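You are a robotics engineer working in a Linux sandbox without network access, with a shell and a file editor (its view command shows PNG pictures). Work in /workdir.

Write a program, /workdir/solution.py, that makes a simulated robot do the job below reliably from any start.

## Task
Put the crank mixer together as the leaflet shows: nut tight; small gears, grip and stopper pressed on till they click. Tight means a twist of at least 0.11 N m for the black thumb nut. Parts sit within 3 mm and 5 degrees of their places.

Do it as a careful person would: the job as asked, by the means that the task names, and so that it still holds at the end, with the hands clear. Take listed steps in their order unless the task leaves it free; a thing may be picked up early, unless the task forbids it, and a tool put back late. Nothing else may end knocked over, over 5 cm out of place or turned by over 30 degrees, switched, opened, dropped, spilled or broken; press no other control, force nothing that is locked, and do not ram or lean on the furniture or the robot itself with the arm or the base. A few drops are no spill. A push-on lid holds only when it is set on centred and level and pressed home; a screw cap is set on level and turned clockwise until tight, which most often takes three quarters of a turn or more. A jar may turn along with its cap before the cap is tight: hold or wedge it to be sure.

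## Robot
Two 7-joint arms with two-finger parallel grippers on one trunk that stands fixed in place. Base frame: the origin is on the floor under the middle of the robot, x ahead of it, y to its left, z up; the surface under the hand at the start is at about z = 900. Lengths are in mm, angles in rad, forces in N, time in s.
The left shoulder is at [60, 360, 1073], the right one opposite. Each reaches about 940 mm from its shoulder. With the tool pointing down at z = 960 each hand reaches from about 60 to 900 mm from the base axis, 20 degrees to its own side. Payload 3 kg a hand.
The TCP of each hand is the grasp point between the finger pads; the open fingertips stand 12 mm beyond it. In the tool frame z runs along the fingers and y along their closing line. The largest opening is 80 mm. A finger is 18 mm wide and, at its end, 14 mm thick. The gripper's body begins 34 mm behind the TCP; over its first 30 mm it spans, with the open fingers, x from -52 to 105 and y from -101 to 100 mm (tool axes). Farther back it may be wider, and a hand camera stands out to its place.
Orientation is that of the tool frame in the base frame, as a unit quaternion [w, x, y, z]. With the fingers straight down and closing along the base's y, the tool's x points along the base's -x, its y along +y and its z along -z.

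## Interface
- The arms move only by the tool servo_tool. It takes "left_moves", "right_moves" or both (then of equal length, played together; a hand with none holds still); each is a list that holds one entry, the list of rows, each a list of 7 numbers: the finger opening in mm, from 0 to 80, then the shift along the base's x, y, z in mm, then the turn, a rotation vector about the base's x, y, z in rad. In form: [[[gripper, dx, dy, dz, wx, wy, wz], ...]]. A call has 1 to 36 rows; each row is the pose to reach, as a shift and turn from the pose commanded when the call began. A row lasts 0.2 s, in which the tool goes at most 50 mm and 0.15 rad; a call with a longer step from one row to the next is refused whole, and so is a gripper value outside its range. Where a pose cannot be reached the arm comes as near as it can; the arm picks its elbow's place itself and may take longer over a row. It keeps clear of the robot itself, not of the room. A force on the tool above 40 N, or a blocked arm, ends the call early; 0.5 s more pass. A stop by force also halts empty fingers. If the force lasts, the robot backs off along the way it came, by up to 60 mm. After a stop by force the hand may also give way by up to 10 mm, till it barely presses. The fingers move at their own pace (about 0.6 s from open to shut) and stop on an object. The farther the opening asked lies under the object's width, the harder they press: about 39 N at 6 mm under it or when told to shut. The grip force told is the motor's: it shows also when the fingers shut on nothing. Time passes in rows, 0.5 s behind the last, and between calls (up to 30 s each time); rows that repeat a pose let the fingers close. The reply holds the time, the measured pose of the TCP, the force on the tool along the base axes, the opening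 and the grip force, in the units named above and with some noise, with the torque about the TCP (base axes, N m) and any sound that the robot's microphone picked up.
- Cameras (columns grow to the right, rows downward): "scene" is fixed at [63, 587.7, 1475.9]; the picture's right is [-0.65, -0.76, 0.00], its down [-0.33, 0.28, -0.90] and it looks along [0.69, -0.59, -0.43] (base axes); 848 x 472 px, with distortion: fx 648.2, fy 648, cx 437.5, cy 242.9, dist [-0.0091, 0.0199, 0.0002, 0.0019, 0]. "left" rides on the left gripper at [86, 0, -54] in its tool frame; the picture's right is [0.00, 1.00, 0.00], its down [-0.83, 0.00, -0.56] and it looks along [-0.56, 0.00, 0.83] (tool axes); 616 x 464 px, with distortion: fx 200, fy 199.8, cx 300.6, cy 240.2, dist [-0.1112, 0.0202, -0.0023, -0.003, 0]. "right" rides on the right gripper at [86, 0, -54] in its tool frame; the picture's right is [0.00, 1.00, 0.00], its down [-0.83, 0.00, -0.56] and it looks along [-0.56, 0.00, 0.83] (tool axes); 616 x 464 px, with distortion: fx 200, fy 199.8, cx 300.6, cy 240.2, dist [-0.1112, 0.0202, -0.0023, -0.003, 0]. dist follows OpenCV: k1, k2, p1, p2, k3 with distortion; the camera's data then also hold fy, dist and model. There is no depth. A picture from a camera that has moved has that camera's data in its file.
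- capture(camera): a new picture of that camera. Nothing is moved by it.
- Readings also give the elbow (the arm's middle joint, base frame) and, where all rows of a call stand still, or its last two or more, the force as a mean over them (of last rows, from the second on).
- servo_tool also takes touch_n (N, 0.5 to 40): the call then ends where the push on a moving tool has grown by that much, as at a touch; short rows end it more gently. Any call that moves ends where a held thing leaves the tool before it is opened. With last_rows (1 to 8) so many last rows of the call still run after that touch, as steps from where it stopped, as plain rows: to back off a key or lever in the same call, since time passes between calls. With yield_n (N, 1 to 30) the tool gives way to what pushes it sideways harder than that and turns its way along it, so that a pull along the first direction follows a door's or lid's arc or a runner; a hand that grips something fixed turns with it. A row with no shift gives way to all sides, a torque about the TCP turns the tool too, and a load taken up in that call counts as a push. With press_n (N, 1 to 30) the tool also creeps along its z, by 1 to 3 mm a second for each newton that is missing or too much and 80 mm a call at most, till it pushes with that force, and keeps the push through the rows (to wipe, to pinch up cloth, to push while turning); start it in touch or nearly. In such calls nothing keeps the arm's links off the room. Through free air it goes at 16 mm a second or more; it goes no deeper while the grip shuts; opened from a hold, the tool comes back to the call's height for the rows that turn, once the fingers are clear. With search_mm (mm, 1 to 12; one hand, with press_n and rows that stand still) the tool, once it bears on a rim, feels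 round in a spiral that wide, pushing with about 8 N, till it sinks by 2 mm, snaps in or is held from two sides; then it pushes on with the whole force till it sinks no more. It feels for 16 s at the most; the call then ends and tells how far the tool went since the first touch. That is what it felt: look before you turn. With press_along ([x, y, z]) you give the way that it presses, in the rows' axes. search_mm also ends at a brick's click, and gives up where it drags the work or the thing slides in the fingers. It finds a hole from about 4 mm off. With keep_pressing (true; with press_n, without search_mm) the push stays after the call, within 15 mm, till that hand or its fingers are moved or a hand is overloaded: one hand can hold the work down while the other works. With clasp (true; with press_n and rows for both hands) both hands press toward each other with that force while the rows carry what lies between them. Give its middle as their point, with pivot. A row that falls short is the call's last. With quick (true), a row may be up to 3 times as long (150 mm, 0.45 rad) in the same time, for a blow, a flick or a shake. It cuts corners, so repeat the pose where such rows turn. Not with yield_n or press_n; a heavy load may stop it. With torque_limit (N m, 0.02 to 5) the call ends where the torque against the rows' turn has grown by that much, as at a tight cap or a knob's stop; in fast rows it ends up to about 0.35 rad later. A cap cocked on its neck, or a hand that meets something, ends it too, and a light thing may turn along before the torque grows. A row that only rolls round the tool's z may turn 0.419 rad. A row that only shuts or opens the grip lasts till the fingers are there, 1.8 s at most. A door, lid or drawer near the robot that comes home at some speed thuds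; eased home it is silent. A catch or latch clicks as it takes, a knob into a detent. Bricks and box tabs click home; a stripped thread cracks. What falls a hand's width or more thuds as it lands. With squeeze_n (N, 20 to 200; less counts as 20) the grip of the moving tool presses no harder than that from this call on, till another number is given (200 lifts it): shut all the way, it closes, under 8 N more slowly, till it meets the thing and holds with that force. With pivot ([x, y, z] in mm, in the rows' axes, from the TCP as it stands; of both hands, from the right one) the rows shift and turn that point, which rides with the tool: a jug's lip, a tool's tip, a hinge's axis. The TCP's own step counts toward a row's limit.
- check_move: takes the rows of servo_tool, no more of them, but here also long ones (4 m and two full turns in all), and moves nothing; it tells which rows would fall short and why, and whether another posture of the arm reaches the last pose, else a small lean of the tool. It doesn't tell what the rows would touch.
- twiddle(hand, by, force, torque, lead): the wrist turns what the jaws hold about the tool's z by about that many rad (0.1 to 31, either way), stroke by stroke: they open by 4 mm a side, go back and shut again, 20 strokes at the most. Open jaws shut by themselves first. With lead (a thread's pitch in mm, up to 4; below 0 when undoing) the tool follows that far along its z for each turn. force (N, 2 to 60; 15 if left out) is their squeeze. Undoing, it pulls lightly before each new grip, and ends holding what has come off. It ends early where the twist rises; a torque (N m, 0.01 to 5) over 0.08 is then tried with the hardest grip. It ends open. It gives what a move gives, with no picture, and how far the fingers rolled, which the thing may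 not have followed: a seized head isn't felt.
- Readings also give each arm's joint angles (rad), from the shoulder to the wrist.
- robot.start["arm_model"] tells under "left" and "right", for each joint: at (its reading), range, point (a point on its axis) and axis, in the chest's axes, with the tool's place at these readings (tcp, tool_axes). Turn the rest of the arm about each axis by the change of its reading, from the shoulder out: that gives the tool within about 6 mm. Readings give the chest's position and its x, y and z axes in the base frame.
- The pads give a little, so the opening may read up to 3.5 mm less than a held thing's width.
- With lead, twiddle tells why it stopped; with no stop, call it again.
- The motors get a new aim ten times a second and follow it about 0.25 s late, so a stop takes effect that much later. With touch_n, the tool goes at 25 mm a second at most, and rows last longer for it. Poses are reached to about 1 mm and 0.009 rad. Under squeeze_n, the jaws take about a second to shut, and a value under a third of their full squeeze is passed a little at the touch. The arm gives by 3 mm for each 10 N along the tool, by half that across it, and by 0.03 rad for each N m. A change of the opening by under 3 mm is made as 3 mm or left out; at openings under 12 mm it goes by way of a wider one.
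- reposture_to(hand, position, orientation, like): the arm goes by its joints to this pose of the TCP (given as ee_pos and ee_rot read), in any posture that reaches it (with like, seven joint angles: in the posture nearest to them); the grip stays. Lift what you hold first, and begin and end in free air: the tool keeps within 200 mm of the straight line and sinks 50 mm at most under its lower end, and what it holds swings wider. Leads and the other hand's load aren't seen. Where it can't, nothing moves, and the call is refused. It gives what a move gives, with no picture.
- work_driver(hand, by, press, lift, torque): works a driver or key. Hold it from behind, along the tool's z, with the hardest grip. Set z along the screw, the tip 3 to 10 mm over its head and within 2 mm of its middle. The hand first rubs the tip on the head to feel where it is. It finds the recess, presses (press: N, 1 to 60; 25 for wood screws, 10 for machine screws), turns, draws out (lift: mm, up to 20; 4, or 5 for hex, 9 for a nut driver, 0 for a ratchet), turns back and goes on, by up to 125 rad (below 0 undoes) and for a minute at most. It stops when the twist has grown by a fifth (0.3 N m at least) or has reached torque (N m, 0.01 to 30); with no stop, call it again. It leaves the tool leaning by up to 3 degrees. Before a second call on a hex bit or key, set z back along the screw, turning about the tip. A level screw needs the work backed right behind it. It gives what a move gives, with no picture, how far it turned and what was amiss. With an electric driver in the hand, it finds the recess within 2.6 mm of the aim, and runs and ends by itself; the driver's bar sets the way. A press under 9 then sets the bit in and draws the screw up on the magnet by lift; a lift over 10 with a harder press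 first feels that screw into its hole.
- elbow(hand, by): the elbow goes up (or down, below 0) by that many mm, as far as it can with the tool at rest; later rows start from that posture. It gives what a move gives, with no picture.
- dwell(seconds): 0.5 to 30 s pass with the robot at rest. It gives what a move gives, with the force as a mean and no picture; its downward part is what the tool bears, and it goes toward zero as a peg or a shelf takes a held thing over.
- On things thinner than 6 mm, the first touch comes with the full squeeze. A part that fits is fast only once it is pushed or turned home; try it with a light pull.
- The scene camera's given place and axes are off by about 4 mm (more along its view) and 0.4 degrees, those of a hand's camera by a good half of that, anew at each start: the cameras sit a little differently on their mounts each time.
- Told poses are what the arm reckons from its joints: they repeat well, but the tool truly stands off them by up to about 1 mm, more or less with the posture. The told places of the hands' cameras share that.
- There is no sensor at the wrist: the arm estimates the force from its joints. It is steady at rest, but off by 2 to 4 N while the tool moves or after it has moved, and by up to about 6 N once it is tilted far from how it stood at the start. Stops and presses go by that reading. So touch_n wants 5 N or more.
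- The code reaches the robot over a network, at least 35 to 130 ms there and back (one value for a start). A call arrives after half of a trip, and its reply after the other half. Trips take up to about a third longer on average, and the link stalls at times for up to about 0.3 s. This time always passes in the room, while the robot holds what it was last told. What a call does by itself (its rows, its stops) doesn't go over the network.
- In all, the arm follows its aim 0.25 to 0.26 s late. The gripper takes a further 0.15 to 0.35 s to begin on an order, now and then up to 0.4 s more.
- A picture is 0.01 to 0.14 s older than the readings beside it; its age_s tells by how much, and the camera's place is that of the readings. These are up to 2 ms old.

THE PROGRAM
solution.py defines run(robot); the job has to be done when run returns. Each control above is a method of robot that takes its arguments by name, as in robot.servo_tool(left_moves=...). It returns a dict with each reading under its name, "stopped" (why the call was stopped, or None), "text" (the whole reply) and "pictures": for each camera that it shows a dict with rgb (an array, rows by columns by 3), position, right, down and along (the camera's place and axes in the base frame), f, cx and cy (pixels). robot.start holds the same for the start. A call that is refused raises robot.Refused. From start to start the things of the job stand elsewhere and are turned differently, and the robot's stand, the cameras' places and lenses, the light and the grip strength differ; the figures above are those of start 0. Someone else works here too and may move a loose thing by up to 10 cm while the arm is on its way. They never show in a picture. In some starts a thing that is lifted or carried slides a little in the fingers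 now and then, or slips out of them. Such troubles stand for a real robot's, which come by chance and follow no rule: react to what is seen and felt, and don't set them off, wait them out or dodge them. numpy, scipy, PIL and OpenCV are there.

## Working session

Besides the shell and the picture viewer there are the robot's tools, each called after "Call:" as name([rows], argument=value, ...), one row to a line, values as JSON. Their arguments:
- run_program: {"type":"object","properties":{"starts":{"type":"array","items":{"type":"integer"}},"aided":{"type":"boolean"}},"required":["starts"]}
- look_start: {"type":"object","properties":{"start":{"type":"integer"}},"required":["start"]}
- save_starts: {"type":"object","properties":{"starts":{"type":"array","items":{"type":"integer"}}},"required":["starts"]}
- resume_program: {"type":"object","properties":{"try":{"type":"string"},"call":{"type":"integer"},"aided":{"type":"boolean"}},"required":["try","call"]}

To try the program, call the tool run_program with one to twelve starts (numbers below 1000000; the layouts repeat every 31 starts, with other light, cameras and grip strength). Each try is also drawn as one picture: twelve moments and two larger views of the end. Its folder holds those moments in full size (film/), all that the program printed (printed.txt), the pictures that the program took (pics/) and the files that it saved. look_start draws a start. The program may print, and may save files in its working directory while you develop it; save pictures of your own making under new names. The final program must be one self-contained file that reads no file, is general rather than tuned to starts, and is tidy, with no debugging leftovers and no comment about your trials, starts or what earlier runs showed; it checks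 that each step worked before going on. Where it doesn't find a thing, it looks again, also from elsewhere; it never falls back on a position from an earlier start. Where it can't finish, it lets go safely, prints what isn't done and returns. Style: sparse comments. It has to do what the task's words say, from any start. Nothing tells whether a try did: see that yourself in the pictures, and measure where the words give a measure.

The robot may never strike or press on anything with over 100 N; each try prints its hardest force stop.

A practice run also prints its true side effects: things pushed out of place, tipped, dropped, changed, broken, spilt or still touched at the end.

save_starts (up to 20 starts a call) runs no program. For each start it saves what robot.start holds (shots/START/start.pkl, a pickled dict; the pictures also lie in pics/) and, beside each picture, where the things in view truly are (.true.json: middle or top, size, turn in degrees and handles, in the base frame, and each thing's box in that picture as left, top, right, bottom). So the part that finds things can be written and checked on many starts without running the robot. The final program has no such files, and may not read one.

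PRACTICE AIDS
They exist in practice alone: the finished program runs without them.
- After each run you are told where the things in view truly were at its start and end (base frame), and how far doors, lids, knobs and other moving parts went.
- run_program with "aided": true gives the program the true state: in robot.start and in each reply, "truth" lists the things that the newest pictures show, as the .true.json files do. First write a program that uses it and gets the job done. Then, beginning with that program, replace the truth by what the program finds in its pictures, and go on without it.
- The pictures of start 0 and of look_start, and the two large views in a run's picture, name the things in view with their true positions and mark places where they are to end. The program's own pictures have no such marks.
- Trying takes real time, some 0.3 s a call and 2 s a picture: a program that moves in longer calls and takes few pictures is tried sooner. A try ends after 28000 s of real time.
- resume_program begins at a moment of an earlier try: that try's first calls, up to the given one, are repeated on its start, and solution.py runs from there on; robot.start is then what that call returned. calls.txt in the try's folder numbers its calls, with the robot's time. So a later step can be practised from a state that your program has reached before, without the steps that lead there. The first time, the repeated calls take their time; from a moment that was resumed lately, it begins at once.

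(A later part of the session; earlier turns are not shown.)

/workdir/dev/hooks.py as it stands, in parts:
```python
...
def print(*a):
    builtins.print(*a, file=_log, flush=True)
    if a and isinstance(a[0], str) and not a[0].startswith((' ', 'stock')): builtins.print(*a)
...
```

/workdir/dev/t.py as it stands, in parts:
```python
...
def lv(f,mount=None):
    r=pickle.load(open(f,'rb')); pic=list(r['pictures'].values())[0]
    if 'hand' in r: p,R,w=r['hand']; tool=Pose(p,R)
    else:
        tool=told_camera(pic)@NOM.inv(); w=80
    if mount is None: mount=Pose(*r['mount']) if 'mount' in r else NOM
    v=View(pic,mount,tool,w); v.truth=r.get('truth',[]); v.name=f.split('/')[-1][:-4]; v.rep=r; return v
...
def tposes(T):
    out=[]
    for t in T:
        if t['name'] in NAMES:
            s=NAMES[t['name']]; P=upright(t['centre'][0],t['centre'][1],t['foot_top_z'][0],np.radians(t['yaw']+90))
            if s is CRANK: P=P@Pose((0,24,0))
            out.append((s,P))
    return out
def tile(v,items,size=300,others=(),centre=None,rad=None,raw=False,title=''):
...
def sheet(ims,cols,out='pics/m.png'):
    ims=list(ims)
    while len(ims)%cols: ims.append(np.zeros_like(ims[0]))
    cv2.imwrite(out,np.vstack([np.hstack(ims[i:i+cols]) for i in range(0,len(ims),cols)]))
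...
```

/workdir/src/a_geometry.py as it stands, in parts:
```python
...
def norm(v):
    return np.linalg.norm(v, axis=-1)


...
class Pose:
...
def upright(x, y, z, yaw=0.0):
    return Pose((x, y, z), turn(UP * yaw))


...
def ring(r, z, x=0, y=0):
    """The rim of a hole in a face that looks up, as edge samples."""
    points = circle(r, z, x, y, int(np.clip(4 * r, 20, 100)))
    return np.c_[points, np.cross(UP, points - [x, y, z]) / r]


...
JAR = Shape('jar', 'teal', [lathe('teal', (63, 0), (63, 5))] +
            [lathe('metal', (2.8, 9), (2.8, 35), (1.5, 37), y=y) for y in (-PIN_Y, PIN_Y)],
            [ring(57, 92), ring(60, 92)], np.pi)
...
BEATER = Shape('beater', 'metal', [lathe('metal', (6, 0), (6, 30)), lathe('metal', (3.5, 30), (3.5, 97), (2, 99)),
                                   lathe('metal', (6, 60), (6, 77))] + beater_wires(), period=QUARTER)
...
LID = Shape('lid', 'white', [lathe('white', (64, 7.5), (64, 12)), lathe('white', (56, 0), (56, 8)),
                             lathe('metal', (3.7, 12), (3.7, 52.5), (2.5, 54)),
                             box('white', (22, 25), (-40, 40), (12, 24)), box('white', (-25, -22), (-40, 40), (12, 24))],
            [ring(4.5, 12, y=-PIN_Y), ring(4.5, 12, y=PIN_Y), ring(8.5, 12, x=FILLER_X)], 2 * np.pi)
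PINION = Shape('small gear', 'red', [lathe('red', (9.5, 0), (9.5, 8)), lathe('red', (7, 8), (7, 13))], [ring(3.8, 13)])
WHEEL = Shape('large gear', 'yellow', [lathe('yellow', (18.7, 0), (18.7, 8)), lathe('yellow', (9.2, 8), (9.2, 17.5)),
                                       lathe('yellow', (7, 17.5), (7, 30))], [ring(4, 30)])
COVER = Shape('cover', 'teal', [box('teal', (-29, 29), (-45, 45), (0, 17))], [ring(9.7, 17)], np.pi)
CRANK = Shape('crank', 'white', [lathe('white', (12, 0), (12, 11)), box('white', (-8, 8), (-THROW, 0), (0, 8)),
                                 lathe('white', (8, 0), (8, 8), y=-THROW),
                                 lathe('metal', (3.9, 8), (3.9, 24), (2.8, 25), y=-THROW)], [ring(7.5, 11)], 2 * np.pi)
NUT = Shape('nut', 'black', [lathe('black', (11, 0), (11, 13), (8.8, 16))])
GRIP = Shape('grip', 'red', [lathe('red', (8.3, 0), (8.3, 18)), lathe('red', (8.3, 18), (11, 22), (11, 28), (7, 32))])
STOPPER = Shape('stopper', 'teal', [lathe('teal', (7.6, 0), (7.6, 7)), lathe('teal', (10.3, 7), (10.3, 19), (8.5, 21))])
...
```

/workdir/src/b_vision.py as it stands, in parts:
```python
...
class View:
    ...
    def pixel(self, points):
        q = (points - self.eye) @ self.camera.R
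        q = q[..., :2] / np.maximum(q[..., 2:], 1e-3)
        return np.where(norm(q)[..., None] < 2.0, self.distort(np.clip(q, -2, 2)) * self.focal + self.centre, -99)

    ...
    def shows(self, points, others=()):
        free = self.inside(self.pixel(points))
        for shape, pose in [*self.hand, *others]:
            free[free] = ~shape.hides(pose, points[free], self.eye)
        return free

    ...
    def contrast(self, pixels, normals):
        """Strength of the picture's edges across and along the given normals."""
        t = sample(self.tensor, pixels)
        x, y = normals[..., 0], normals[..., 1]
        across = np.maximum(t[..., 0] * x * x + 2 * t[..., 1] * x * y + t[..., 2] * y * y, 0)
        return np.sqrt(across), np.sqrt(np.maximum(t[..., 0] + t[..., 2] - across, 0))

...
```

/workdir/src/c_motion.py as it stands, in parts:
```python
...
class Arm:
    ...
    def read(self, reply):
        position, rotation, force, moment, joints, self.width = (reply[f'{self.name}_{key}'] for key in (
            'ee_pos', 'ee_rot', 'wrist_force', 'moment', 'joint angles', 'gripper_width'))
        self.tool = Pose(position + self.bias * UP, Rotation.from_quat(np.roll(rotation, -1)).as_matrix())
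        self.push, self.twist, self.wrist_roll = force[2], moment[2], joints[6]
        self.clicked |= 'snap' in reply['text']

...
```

Call:
run_program(starts=[2,8], aided=true)

```text
start 2: the program ran to its end; ended at 515 s after 269 calls; force stops 0; side effects: none; picture: runs/015_start2/film.png
truly, at the start (base frame, mm): mixer jar middle [660.0, 40.0, 1010.0], turned -90.0 degrees; wire beater middle [785.0, 165.0, 1013.0], turned -90.0 degrees; wire beater middle [700.0, 165.0, 1013.0], turned -90.0 degrees; geared lid middle [730.0, 315.0, 991.0], turned -90.0 degrees; large yellow gear middle [590.0, 200.0, 979.0], turned -90.0 degrees; gear cover middle [755.0, -120.0, 973.0], turned -90.0 degrees; white crank middle [615.0, -119.0, 976.0], turned -90.0 degrees; small red gear middle [590.0, 355.0, 970.0], turned -90.0 degrees; small red gear middle [590.0, 290.0, 970.0], turned -90.0 degrees; black thumb nut middle [615.0, -230.0, 972.0], turned -90.0 degrees; red crank grip middle [755.0, -230.0, 980.0], turned -90.0 degrees; teal stopper middle [685.0, -295.0, 974.0], turned -90.0 degrees; pastry board middle [685.0, 40.0, 942.0], turned -90.0 degrees; kitchen scale tare button middle [664.0, 465.0, 919.0], slid to -0.0 (shut 0.0, open 2.0)
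truly, at the end (base frame, mm): mixer jar middle [660.0, 40.0, 1010.0], turned -90.0 degrees; wire beater middle [660.0, 67.0, 1022.0], turned -171.0 degrees; wire beater middle [660.0, 13.0, 1022.0], turned -169.0 degrees; geared lid middle [727.0, 315.0, 991.0], turned 97.0 degrees; large yellow gear middle [590.0, 200.0, 979.0], turned -90.0 degrees; gear cover middle [755.0, -120.0, 973.0], turned -90.0 degrees; white crank middle [615.0, -119.0, 976.0], turned -90.0 degrees; small red gear middle [590.0, 355.0, 970.0], turned -90.0 degrees; small red gear middle [590.0, 290.0, 970.0], turned -90.0 degrees; black thumb nut middle [615.0, -230.0, 972.0], turned -90.0 degrees; red crank grip middle [755.0, -230.0, 980.0], turned -90.0 degrees; teal stopper middle [685.0, -295.0, 974.0], turned -90.0 degrees; kitchen scale tare button middle [664.0, 465.0, 919.0], slid to -0.0 (shut 0.0, open 2.0); pastry board middle [685.0, 40.0, 942.0], turned -90.0 degrees; kitchen scale middle [750.0, 520.0, 909.0], turned -90.0 degrees
truly, parts that move: kitchen scale tare button slides from 0 (shut) to 2 (open) mm: -0 at the start, -0 to -0 on the way, -0 at the end; dial turns from 0 (shut) to 355 (open) degrees: 0 at the start, 0 to 0 on the way, 0 at the end
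lid: the mixer is not where it was
lid: the mixer is not where it was
lid: the mixer is not where it was
lid: the mixer is not where it was
lid: the mixer is not where it was
lid: the mixer is not where it was
lid: the mixer is not where it was
lid: the mixer is not where it was
Stopped: the lid could not be fitted. Not fitted: lid, small gear, small gear, large gear, cover, crank, nut, grip, stopper

start 8: the program ran to its end; ended at 578 s after 279 calls; force stops 1, the hardest at 40 N; side effects: none; picture: runs/015_start8/film.png
truly, at the start (base frame, mm): mixer jar middle [710.0, 40.0, 1010.0], turned -90.0 degrees; wire beater middle [835.0, 165.0, 1013.0], turned -90.0 degrees; wire beater middle [750.0, 165.0, 1013.0], turned -90.0 degrees; geared lid middle [780.0, 315.0, 991.0], turned -90.0 degrees; large yellow gear middle [640.0, 200.0, 979.0], turned -90.0 degrees; gear cover middle [805.0, -120.0, 973.0], turned -90.0 degrees; white crank middle [665.0, -119.0, 976.0], turned -90.0 degrees; small red gear middle [640.0, 355.0, 970.0], turned -90.0 degrees; small red gear middle [640.0, 290.0, 970.0], turned -90.0 degrees; black thumb nut middle [665.0, -230.0, 972.0], turned -90.0 degrees; red crank grip middle [805.0, -230.0, 980.0], turned -90.0 degrees; teal stopper middle [735.0, -295.0, 974.0], turned -90.0 degrees; pastry board middle [735.0, 40.0, 942.0], turned -90.0 degrees; kitchen scale tare button middle [714.0, 465.0, 919.0], slid to -0.0 (shut 0.0, open 2.0)
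truly, at the end (base frame, mm): mixer jar middle [683.0, 37.0, 1010.0], turned -91.0 degrees; wire beater middle [684.0, 64.0, 1022.0], turned -169.0 degrees; wire beater middle [683.0, 10.0, 1022.0], turned -172.0 degrees; geared lid middle [772.0, 315.0, 991.0], turned -100.0 degrees; large yellow gear middle [640.0, 200.0, 979.0], turned -90.0 degrees; gear cover middle [805.0, -120.0, 973.0], turned -90.0 degrees; white crank middle [665.0, -119.0, 976.0], turned -90.0 degrees; small red gear middle [640.0, 355.0, 970.0], turned -90.0 degrees; small red gear middle [640.0, 290.0, 970.0], turned -90.0 degrees; black thumb nut middle [665.0, -230.0, 972.0], turned -90.0 degrees; red crank grip middle [805.0, -230.0, 980.0], turned -90.0 degrees; teal stopper middle [735.0, -295.0, 974.0], turned -90.0 degrees; kitchen scale tare button middle [714.0, 465.0, 919.0], slid to -0.0 (shut 0.0, open 2.0)
truly, parts that move: kitchen scale tare button slides from 0 (shut) to 2 (open) mm: -0 at the start, -0 to -0 on the way, -0 at the end; dial turns from 0 (shut) to 355 (open) degrees: 0 at the start, 0 to 0 on the way, 0 at the end
lid: the mixer is not where it was
lid: the mixer is not where it was
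lid: the mixer is not where it was
lid: the mixer is not where it was
lid: the mixer is not where it was
lid: the mixer is not where it was
lid: the mixer is not where it was
lid: the mixer is not where it was
Stopped: the lid could not be fitted. Not fitted: lid, small gear, small gear, large gear, cover, crank, nut, grip, stopper
```

```bash
cd /workdir; cut -c1-190 runs/015_start2/log.txt
```

```text
stock top 964.2 bias -0.6 missing [] cpu 11: jar err [-0.  -0.   0.2] yaw -0.1; beater err [ 0.  -0.3  0.2] yaw -0.1; beater err [ 1.  -0.1  0.2] yaw 5.6; lid err [-0.6  0.   0.2] yaw 0.3; s
 t33 left plan beater [ 700.02  164.69 1042.7    -0.26    0.  ]
   #4 part beater L0.00 q0.27 err [-0.3  0.1  0.2] yaw 0.9
   #5 part beater L0.00 q0.26 err [-0.4 -0.1  0.2] yaw 1.0
   #7 hold q0.29 steady q0.42 [-0.2 -0.1  0. ] pitch -0.0 loose q0.42 [-0.7 -0.   0.8] pitch 0.5  err [-0.3 -0.4  0.6] yaw 0.9
   #7 track jar L0.93 q0.47 err [-1.2  0.   0.2] yaw -0.2
   #8 hold q0.29 steady q0.41 [-0.3  0.   0. ] pitch -0.0 loose q0.41 [-1.2  0.   1.5] pitch 1.1  err [-0.3 -0.2  0.9] yaw 1.0
   #8 track jar L0.91 q0.46 err [-1.5  0.2  0.2] yaw 0.0
   aim off [ 0.5 -0.3] stance [ 660.28   14.36 1085.86   -1.57   -0.  ]
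 t67 left lower dz 0.1 F4.5 w11.0
   #9 track jar L0.90 q0.41 err [-1.2  0.1  0.2] yaw -0.0
   #9 fitted beater L0.00 q0.32 err [-0.1  0.3  0.2] yaw 0.4
 t70 left plan beater [ 786.02  164.86 1042.7    -0.26    0.  ]
   #10 part beater L0.00 q0.29 err [0.7 0.1 0.2] yaw 1.2
   #11 part beater L0.00 q0.28 err [0.4 0.2 0.2] yaw 1.0
   #13 hold q0.33 steady q0.39 [-0.3 -0.   0. ] pitch -0.0 loose q0.40 [-0.9 -0.   0.8] pitch 0.4  err [ 0.3 -0.4  0.9] yaw 0.5
   #13 track jar L0.65 q0.37 err [-1.3  0.6  0.2] yaw 0.5
   #14 hold q0.33 steady q0.35 [-0.2 -0.1  0. ] pitch -0.0 loose q0.35 [-2.  -0.1  2.1] pitch -0.6  err [ 1.  -0.5  0.6] yaw 0.3
   #14 track jar L0.57 q0.38 err [-1.8 -0.4  0.2] yaw -0.0
   aim off [-0.3  0.3] stance [ 659.66   69.22 1085.29   -1.57   -0.  ]
 t89 left lower dz -0.0 F5.2 w11.0
   #15 track jar L0.51 q0.37 err [-1.5 -0.   0.2] yaw -0.3
   #15 fitted beater L0.00 q0.26 err [-0.1  0.2  0.2] yaw 0.8
 t92 left plan lid [ 729.4   315.03 1004.2    -1.57    0.  ]
   #16 part lid L0.97 q0.72 err [-0.3 -0.1  0.2] yaw -0.1
   #17 part lid L0.94 q0.70 err [-0.1  0.1  0.2] yaw -0.3
   #19 hold q0.62 steady q0.53 [-0.  0.  0.] pitch 0.0 loose q0.54 [-0.2 -0.   0.7] pitch 0.6  err [-0.1  0.2  0.7] yaw -0.6
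   #19 track jar L0.30 q0.47 err [-0.3  0.4  0.2] yaw -0.5
lid: the mixer is not where it was
   #20 hold q0.62 steady q0.58 [-0.1  0.   0. ] pitch 0.0 loose q0.59 [-0.2 -0.   0.7] pitch 0.6  err [-0.4  0.4  0.8] yaw -0.2
 t116 left lower dz 0.2 F5.2 w7.2
stock top 964.2 bias -0.6 missing [] cpu 10: jar err [-0.1  0.5  0.2] yaw 54.0; beater err [21.8 11.7  0.2] yaw 39.0; beater err [-21.9 -10.6   0.2] yaw 40.0; lid err [-0.5  0.3  0.2] yaw 0.
 t132 left plan lid [ 726.46  315.3  1004.2     0.      0.  ]
   #25 part lid L0.96 q0.69 err [-0.2  0.5  0.2] yaw 0.1
   #26 part lid L0.96 q0.67 err [-0.3  0.5  0.2] yaw 0.1
   #28 hold q0.64 steady q0.58 [ 0.1 -0.1  0. ] pitch 0.0 loose q0.58 [ 0.  -0.1  0.2] pitch -0.1  err [-0.9 -0.6  0.3] yaw 0.0
   #28 track jar L0.44 q0.52 err [ 1.4 -0.2  0.2] yaw 53.8
lid: the mixer is not where it was
   #29 hold q0.64 steady q0.61 [ 0.1 -0.1  0. ] pitch 0.0 loose q0.61 [ 0.1 -0.1  0.1] pitch 0.0  err [-0.1 -0.3  0.2] yaw 0.3
 t167 left lower dz -0.1 F6.2 w7.2
stock top 964.2 bias -0.6 missing [] cpu 9: jar err [0.1 0.3 0.2] yaw -52.0; beater err [ 21.4 -10.1   0.2] yaw 24.0; beater err [-21.2  10.7   0.2] yaw 23.0; lid err [-0.9  0.2  0.2] yaw 0.
 t182 left plan lid [ 727.11  315.18 1004.2    -0.26    0.  ]
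   #34 part lid L0.94 q0.69 err [-0.6  0.4  0.2] yaw -0.1
   #35 part lid L0.95 q0.68 err [-0.5  0.4  0.2] yaw 0.0
   #37 hold q0.64 steady q0.57 [ 0.2 -0.1  0. ] pitch -0.0 loose q0.57 [ 0.1 -0.1  0.3] pitch -0.1  err [-0.5  0.1  0.2] yaw -0.5
   #37 track jar L0.46 q0.47 err [ 1.3 -0.1  0.2] yaw -52.3
   aim off [0.6 0.4] stance [ 661.01   41.45 1117.92    1.03    0.  ]
 t212 left lower dz 15.9 F0.4 w7.2
 t213 left lower dz 15.9 F0.4 w7.2
   t230.4 ! the left tool went since the first touch: [-3.1, -0.1, 0.0]
 t232 left lower dz 15.6 F0.2 w7.2
   #38 hold q0.64 steady q0.57 [ 0.2 -0.1  0. ] pitch 0.0 loose q0.57 [ 0.2 -0.1  0.1] pitch 0.0  err [-0.3  0.6  0.6] yaw -0.1
   #38 track jar L0.05 q0.51 err [ 5.7 -0.3  0.2] yaw -51.9
lid: the mixer is not where it was
   #39 hold q0.64 steady q0.62 [ 0.2 -0.1  0. ] pitch 0.0 loose q0.62 [ 0.2 -0.1  0. ] pitch 0.1  err [ 0.1 -0.1 -0.4] yaw -0.3
 t241 left lower dz -0.3 F4.1 w7.2
stock top 964.2 bias -0.6 missing [] cpu 8: jar err [0.1 0.3 0.2] yaw -53.1; beater err [ 21.7 -10.5   0.2] yaw 27.9; beater err [-21.5  11.1   0.2] yaw 25.9; lid err [-0.9  0.1  0.2] yaw -0
 t256 left plan lid [ 727.06  315.1  1004.2     0.26    0.  ]
   #44 part lid L0.97 q0.64 err [-0.7  0.8  0.2] yaw -0.7
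   #45 part lid L0.98 q0.68 err [-0.6  0.6  0.2] yaw -0.7
   #47 hold q0.66 steady q0.57 [0.1 0.  0. ] pitch 0.0 loose q0.59 [-0.1  0.   0.6] pitch -0.1  err [-0.3  0.7  0.5] yaw 0.5
   #47 track jar L0.41 q0.51 err [ 2.4 -0.6  0.2] yaw -52.9
lid: the mixer is not where it was
   #48 hold q0.66 steady q0.66 [0. 0. 0.] pitch 0.0 loose q0.66 [-0.  -0.   0.4] pitch 0.3  err [-0.8  0.4  1.3] yaw 0.3
 t290 left lower dz -0.1 F4.1 w7.2
stock top 964.2 bias -0.6 missing [] cpu 8: jar err [-0.2  0.3  0.2] yaw 54.8; beater err [21.9 11.7  0.2] yaw 43.8; beater err [-22.2 -11.2   0.2] yaw -44.2; lid err [-0.9 -0.1  0.2] yaw -0
 t305 left plan lid [ 727.11  314.93 1004.2     0.26    0.  ]
   #53 part lid L0.97 q0.65 err [-0.5  0.3  0.2] yaw 0.1
   #54 part lid L0.98 q0.65 err [-0.5  0.4  0.2] yaw 0.1
   #56 hold q0.66 steady q0.50 [-0.2 -0.1  0. ] pitch 0.0 loose q0.52 [-0.4 -0.2  0.6] pitch 0.2  err [-0.8 -0.3  1.1] yaw 0.0
   #56 track jar L0.42 q0.49 err [0.1 0.5 0.2] yaw 55.0
lid: the mixer is not where it was
   #57 hold q0.66 steady q0.58 [-0.5 -0.1  0. ] pitch 0.0 loose q0.58 [-0.5 -0.2  0.3] pitch 0.6  err [-0.2 -0.5  0.5] yaw -0.2
 t338 left lower dz -0.1 F4.5 w7.2
stock top 964.2 bias -0.6 missing [] cpu 9: jar err [0.2 0.4 0.2] yaw -54.1; beater err [ 22.  -10.8   0.2] yaw 26.9; beater err [-21.7  11.5   0.2] yaw 24.9; lid err [-0.3 -0.1  0.2] yaw 0.
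 t354 left plan lid [ 726.74  314.93 1004.2    -0.26    0.  ]
   #62 part lid L0.94 q0.68 err [-0.4  0.3  0.2] yaw 0.1
   #63 part lid L0.94 q0.68 err [-0.2  0.5  0.2] yaw 0.0
   #65 hold q0.65 steady q0.56 [ 0.2 -0.1  0. ] pitch 0.0 loose q0.57 [ 0.1 -0.1  0.3] pitch 0.1  err [-0.4 -0.4  0.9] yaw -0.5
   #65 track jar L0.40 q0.52 err [ 1.6 -0.3  0.2] yaw -54.2
lid: the mixer is not where it was
   #66 hold q0.65 steady q0.60 [ 0.2 -0.1  0. ] pitch 0.0 loose q0.60 [ 0.2 -0.1  0.2] pitch 0.2  err [-0.2  0.7  0.8] yaw -0.2
 t389 left lower dz -0.2 F4.1 w7.2
stock top 964.2 bias -0.6 missing [] cpu 9: jar err [0.1 0.5 0.2] yaw -52.6; beater err [ 21.6 -10.1   0.2] yaw 28.4; beater err [-21.3  11.    0.2] yaw 26.4; lid err [-0.7 -0.2  0.2] yaw -0
 t404 left plan lid [ 727.32  315.84 1004.2     0.26    0.  ]
   #71 part lid L0.98 q0.66 err [-0.5 -0.1  0.2] yaw -0.0
   #72 part lid L0.98 q0.64 err [-0.5  0.1  0.2] yaw -0.1
   #74 hold q0.66 steady q0.57 [0.1 0.  0. ] pitch -0.0 loose q0.57 [-0.1  0.   0.5] pitch -0.3  err [0.1 0.4 0.5] yaw -0.4
   #74 track jar L0.43 q0.53 err [ 1.6 -0.5  0.2] yaw -52.5
lid: the mixer is not where it was
   #75 hold q0.66 steady q0.64 [0. 0. 0.] pitch 0.0 loose q0.64 [-0.   0.   0.3] pitch 0.2  err [0.5 0.7 0.4] yaw 0.1
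 t439 left lower dz -0.0 F3.5 w7.2
stock top 964.2 bias -0.6 missing [] cpu 9: jar err [-0.  -0.1  0.2] yaw 6.9; beater err [-3.2 -0.3  0.2] yaw -2.1; beater err [3.2 0.  0.2] yaw -4.1; lid err [-0.9 -0.3  0.2] yaw -0.6; smal
 t453 left plan lid [ 727.14  314.74 1004.2     0.26    0.  ]
   #80 part lid L0.98 q0.65 err [-0.6  0.5  0.2] yaw -0.3
   #81 part lid L0.97 q0.64 err [-0.5  0.5  0.2] yaw 0.0
   #83 hold q0.65 steady q0.59 [ 0.1 -0.   0. ] pitch 0.0 loose q0.61 [ 0.  -0.1  0.4] pitch 0.1  err [-0.6 -0.7  0.1] yaw -0.4
   #83 track jar L0.40 q0.55 err [ 0.9 -0.1  0.2] yaw 7.0
lid: the mixer is not where it was
   #84 hold q0.65 steady q0.59 [ 0.1 -0.1  0. ] pitch 0.0 loose q0.61 [ 0.  -0.1  0.5] pitch 0.1  err [-0.5  0.2  1. ] yaw -0.3
 t488 left lower dz 0.1 F4.4 w7.2
stock top 964.2 bias -0.6 missing [] cpu 9: jar err [0.2 0.5 0.2] yaw 22.6; beater err [-10.2  -1.6   0.2] yaw 13.6; beater err [10.5  2.6  0.2] yaw 11.6; lid err [-0.6 -0.5  0.2] yaw 0.0; s
Stopped: the lid could not be fitted. Not fitted: lid, small gear, small gear, large gear, cover, crank, nut, grip, stopper
```

```bash
cd /workdir && cat >> dev/t.py <<'E'
SH={s.name:s for s in (JAR,BEATER,LID,PINION,WHEEL,COVER,CRANK,NUT,GRIP,STOPPER)}
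def rv(run,n):
    v=lv(glob.glob(f'runs/{run}/p{n:03d}_*.pkl')[0]); v.things=[(SH[a],Pose(p,R)) for a,p,R in v.rep['things']]; v.T=tposes(v.truth); return v
def tr(v,s): return [p for x,p in v.T if x is s]
E
cat > /tmp/s.py <<'E'
exec(open('/workdir/dev/t.py').read())
ims=[]
for n in (8,14,19):
    v=rv('015_start2',n); P=upright(660,40,964)
    c=v.pixel(P((0,0,35)))
    ims+=[tile(v,[(JAR,P)],480,centre=c,rad=120,raw=True),tile(v,[(JAR,P)],480,centre=c,rad=120,others=[t for t in v.things if t[0] is not JAR])]
sheet(ims[::2]+ims[1::2],3)
E
python3 /tmp/s.py; grep -n '!' runs/015_start8/log.txt | cut -c1-250 | head; head -22 runs/015_start8/log.txt | cut -c1-170
```

```text
1:   t26.4 ! stops so far: 1, the hardest at 40 N stopped in row 17 (right hand): the force on the tool passed its limit at 40 N (the readings are from after the stop); the commanded pose is now the measured one
2:   t28.3 ! stops so far: 1, the hardest at 40 N
3:   t30.7 ! stops so far: 1, the hardest at 40 N
4:   t33.3 ! stops so far: 1, the hardest at 40 N
6:   t48.5 ! stops so far: 1, the hardest at 40 N
7:   t52.8 ! stops so far: 1, the hardest at 40 N
9:   t54.0 ! stops so far: 1, the hardest at 40 N
10:   t56.3 ! stops so far: 1, the hardest at 40 N
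11:   t57.5 ! stops so far: 1, the hardest at 40 N
12:   t59.5 ! stops so far: 1, the hardest at 40 N
   t26.4 ! stops so far: 1, the hardest at 40 N stopped in row 17 (right hand): the force on the tool passed its limit at 40 N (the readings are from after the stop); the
   t28.3 ! stops so far: 1, the hardest at 40 N
   t30.7 ! stops so far: 1, the hardest at 40 N
   t33.3 ! stops so far: 1, the hardest at 40 N
stock top 964.4 bias 0.8 missing [] cpu 12: jar err [-1.2 -0.1  0.4] yaw -0.7; beater err [-1.7 -1.1  0.4] yaw -0.1; beater err [-1.8 -1.2  0.4] yaw 3.4; lid err [-1.6 -1
   t48.5 ! stops so far: 1, the hardest at 40 N
   t52.8 ! stops so far: 1, the hardest at 40 N
   #4 track jar L0.65 q0.44 err [-1.8  1.   0.4] yaw 0.2
   t54.0 ! stops so far: 1, the hardest at 40 N
   t56.3 ! stops so far: 1, the hardest at 40 N
   t57.5 ! stops so far: 1, the hardest at 40 N
   t59.5 ! stops so far: 1, the hardest at 40 N
   t60.8 ! stops so far: 1, the hardest at 40 N
   t61.8 ! stops so far: 1, the hardest at 40 N
   #5 track jar L0.66 q0.41 err [-1.4  0.2  0.4] yaw 0.4
 t62 left plan beater [ 748.32  163.93 1042.9    -0.26    0.  ]
   t63.8 ! stops so far: 1, the hardest at 40 N
   #6 part beater L0.00 q0.28 err [-0.2 -1.2  0.4] yaw 0.7
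   t65.0 ! stops so far: 1, the hardest at 40 N
   #7 part beater L0.00 q0.28 err [-0.5 -0.3  0.4] yaw 0.2
   t66.2 ! stops so far: 1, the hardest at 40 N
   t68.8 ! stops so far: 1, the hardest at 40 N
```

View /workdir/pics/m.png

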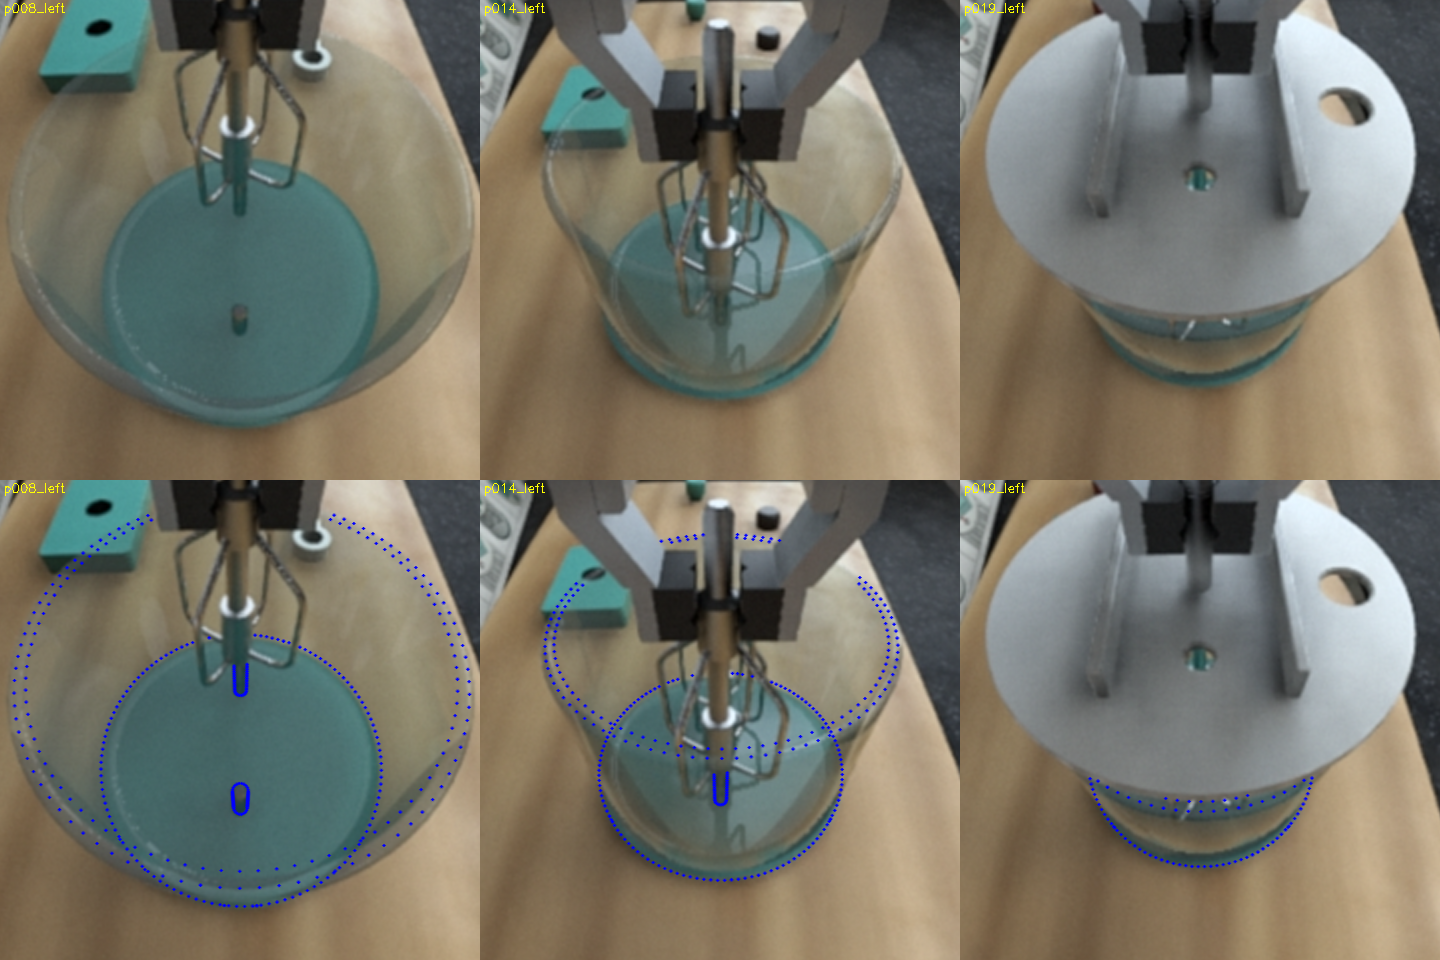

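```bash
cd /workdir && cat > /tmp/s.py <<'E'
exec(open('/workdir/dev/t.py').read())
V=[rv('015_start2',n) for n in (7,8,9,13,14,15)]+[rv('015_start8',n) for n in (4,5,9,10,11)]
rs=np.arange(52,67,.5); zs=np.r_[np.arange(-2,12,1.),np.arange(86,97,1.)]
A=np.zeros((len(zs),len(rs)))
for v in V:
    P=tr(v,JAR)[0]; O=[t for t in v.things if t[0] is not JAR]
    for i,z in enumerate(zs):
        e=ring(60,z); ok=v.shows(P(e[:,:3]),O)
        for j,r in enumerate(rs):
            pts=(e[:,:3]*[r/60,r/60,1])[ok]; px=v.pixel(P(pts)); d=v.pixel(P(pts+.1*e[ok,3:]))-px; n=d[:,::-1]*[1,-1]/norm(d)[:,None]
            a,l=v.contrast(px,n); A[i,j]+=np.sqrt(np.maximum(a-.5*l,0)).mean()/len(V)
print('    ',*[f'{r:3.0f}' if r%1==0 else '  .' for r in rs])
for z,row in zip(zs,A): print(f'{z:4.0f}',*[f'{x*1000:3.0f}' for x in row])
E
python3 /tmp/s.py
```

```text
      52   .  53   .  54   .  55   .  56   .  57   .  58   .  59   .  60   .  61   .  62   .  63   .  64   .  65   .  66   .
  -2  69  72  76  80  83  87  92 100 111 123 130 133 134 134 135 137 142 148 157 169 181 194 205 212 215 213 207 198 187 175
  -1  69  72  76  79  83  88  93 102 113 125 133 136 137 136 138 140 144 151 162 175 189 204 216 223 224 218 208 194 180 165
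   0  69  72  75  80  85  89  95 105 116 127 135 139 139 139 141 144 148 156 168 182 199 215 227 232 229 219 204 187 169 153
   1  69  72  76  81  87  93  99 108 118 128 136 140 142 143 145 150 156 164 175 191 209 224 235 236 229 215 196 176 157 139
   2  69  73  78  84  91  97 103 110 118 128 136 142 146 148 152 158 165 173 185 200 217 231 238 236 224 207 185 163 143 126
   3  70  74  80  88  94 100 105 111 118 127 137 145 150 155 161 167 175 183 194 208 222 232 236 230 215 195 172 149 130 115
   4  71  77  84  92  98 102 107 112 118 129 139 149 158 165 171 176 184 194 204 213 223 229 228 219 203 182 159 137 119 105
   5  74  81  88  95 100 104 108 112 119 131 144 157 168 175 179 185 192 202 210 214 219 220 217 206 189 168 146 126 110  98
   6  77  84  92  98 103 106 110 115 124 137 152 167 177 183 187 192 198 206 211 212 210 208 202 191 174 155 135 118 104  95
   7  80  87  94 100 105 108 112 119 130 145 162 176 185 190 193 196 201 206 208 205 199 194 186 175 160 143 127 112 101  93
   8  82  90  96 103 107 111 116 125 138 155 171 183 191 194 196 198 200 202 202 196 187 179 170 160 147 134 120 109 100  93
   9  85  92  99 106 111 116 123 134 148 165 179 188 193 195 196 197 197 195 192 184 175 164 155 146 137 126 116 108 100  94
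  10  88  95 103 110 116 122 131 142 157 173 184 191 193 193 193 192 190 187 181 173 162 152 143 136 129 122 114 107 100  94
  11  91  99 107 116 123 131 139 151 165 178 187 190 190 188 186 185 182 177 170 161 151 142 134 128 124 118 113 107 101  96
  86  55  56  57  61  64  68  73  75  77  77  80  88  99 105 109 111 113 114 119 126 136 142 139 131 121 112 105 100  97  95
  87  56  57  58  60  63  66  70  74  76  78  80  90 101 109 112 114 116 120 125 134 146 148 143 132 120 111 105 101  97  93
  88  57  58  59  60  62  66  69  72  74  78  83  93 105 112 115 117 122 127 133 142 152 155 147 134 120 110 104  98  92  87
  89  57  59  60  61  63  65  68  69  71  76  84  99 111 117 118 121 126 132 138 148 160 162 151 134 118 105  97  90  84  79
  90  61  61  61  63  63  65  67  68  70  75  86 105 119 123 122 125 129 133 143 159 170 166 149 129 110  97  88  81  77  75
  91  60  60  61  62  64  66  67  69  72  78  91 111 127 129 125 127 131 138 154 170 174 161 139 116  98  86  80  76  73  72
  92  58  58  60  62  64  67  71  73  78  86  99 117 130 130 127 131 137 147 160 169 165 146 121 101  87  81  77  74  71  71
  93  57  57  60  63  67  72  77  81  87  94 105 119 128 130 132 140 145 149 156 158 147 128 108  93  84  79  76  73  71  70
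  94  57  59  64  69  73  79  84  88  93 100 110 120 127 131 135 140 143 144 145 141 130 114 101  90  83  79  76  72  70  70
  95  59  63  69  75  81  86  90  94  98 104 114 122 127 130 130 132 132 134 134 130 118 106  96  90  85  80  75  73  72  70
  96  64  69  74  81  87  92  95  98 102 108 115 121 123 122 121 120 123 125 125 121 111 101  94  89  84  81  77  74  72  71
```

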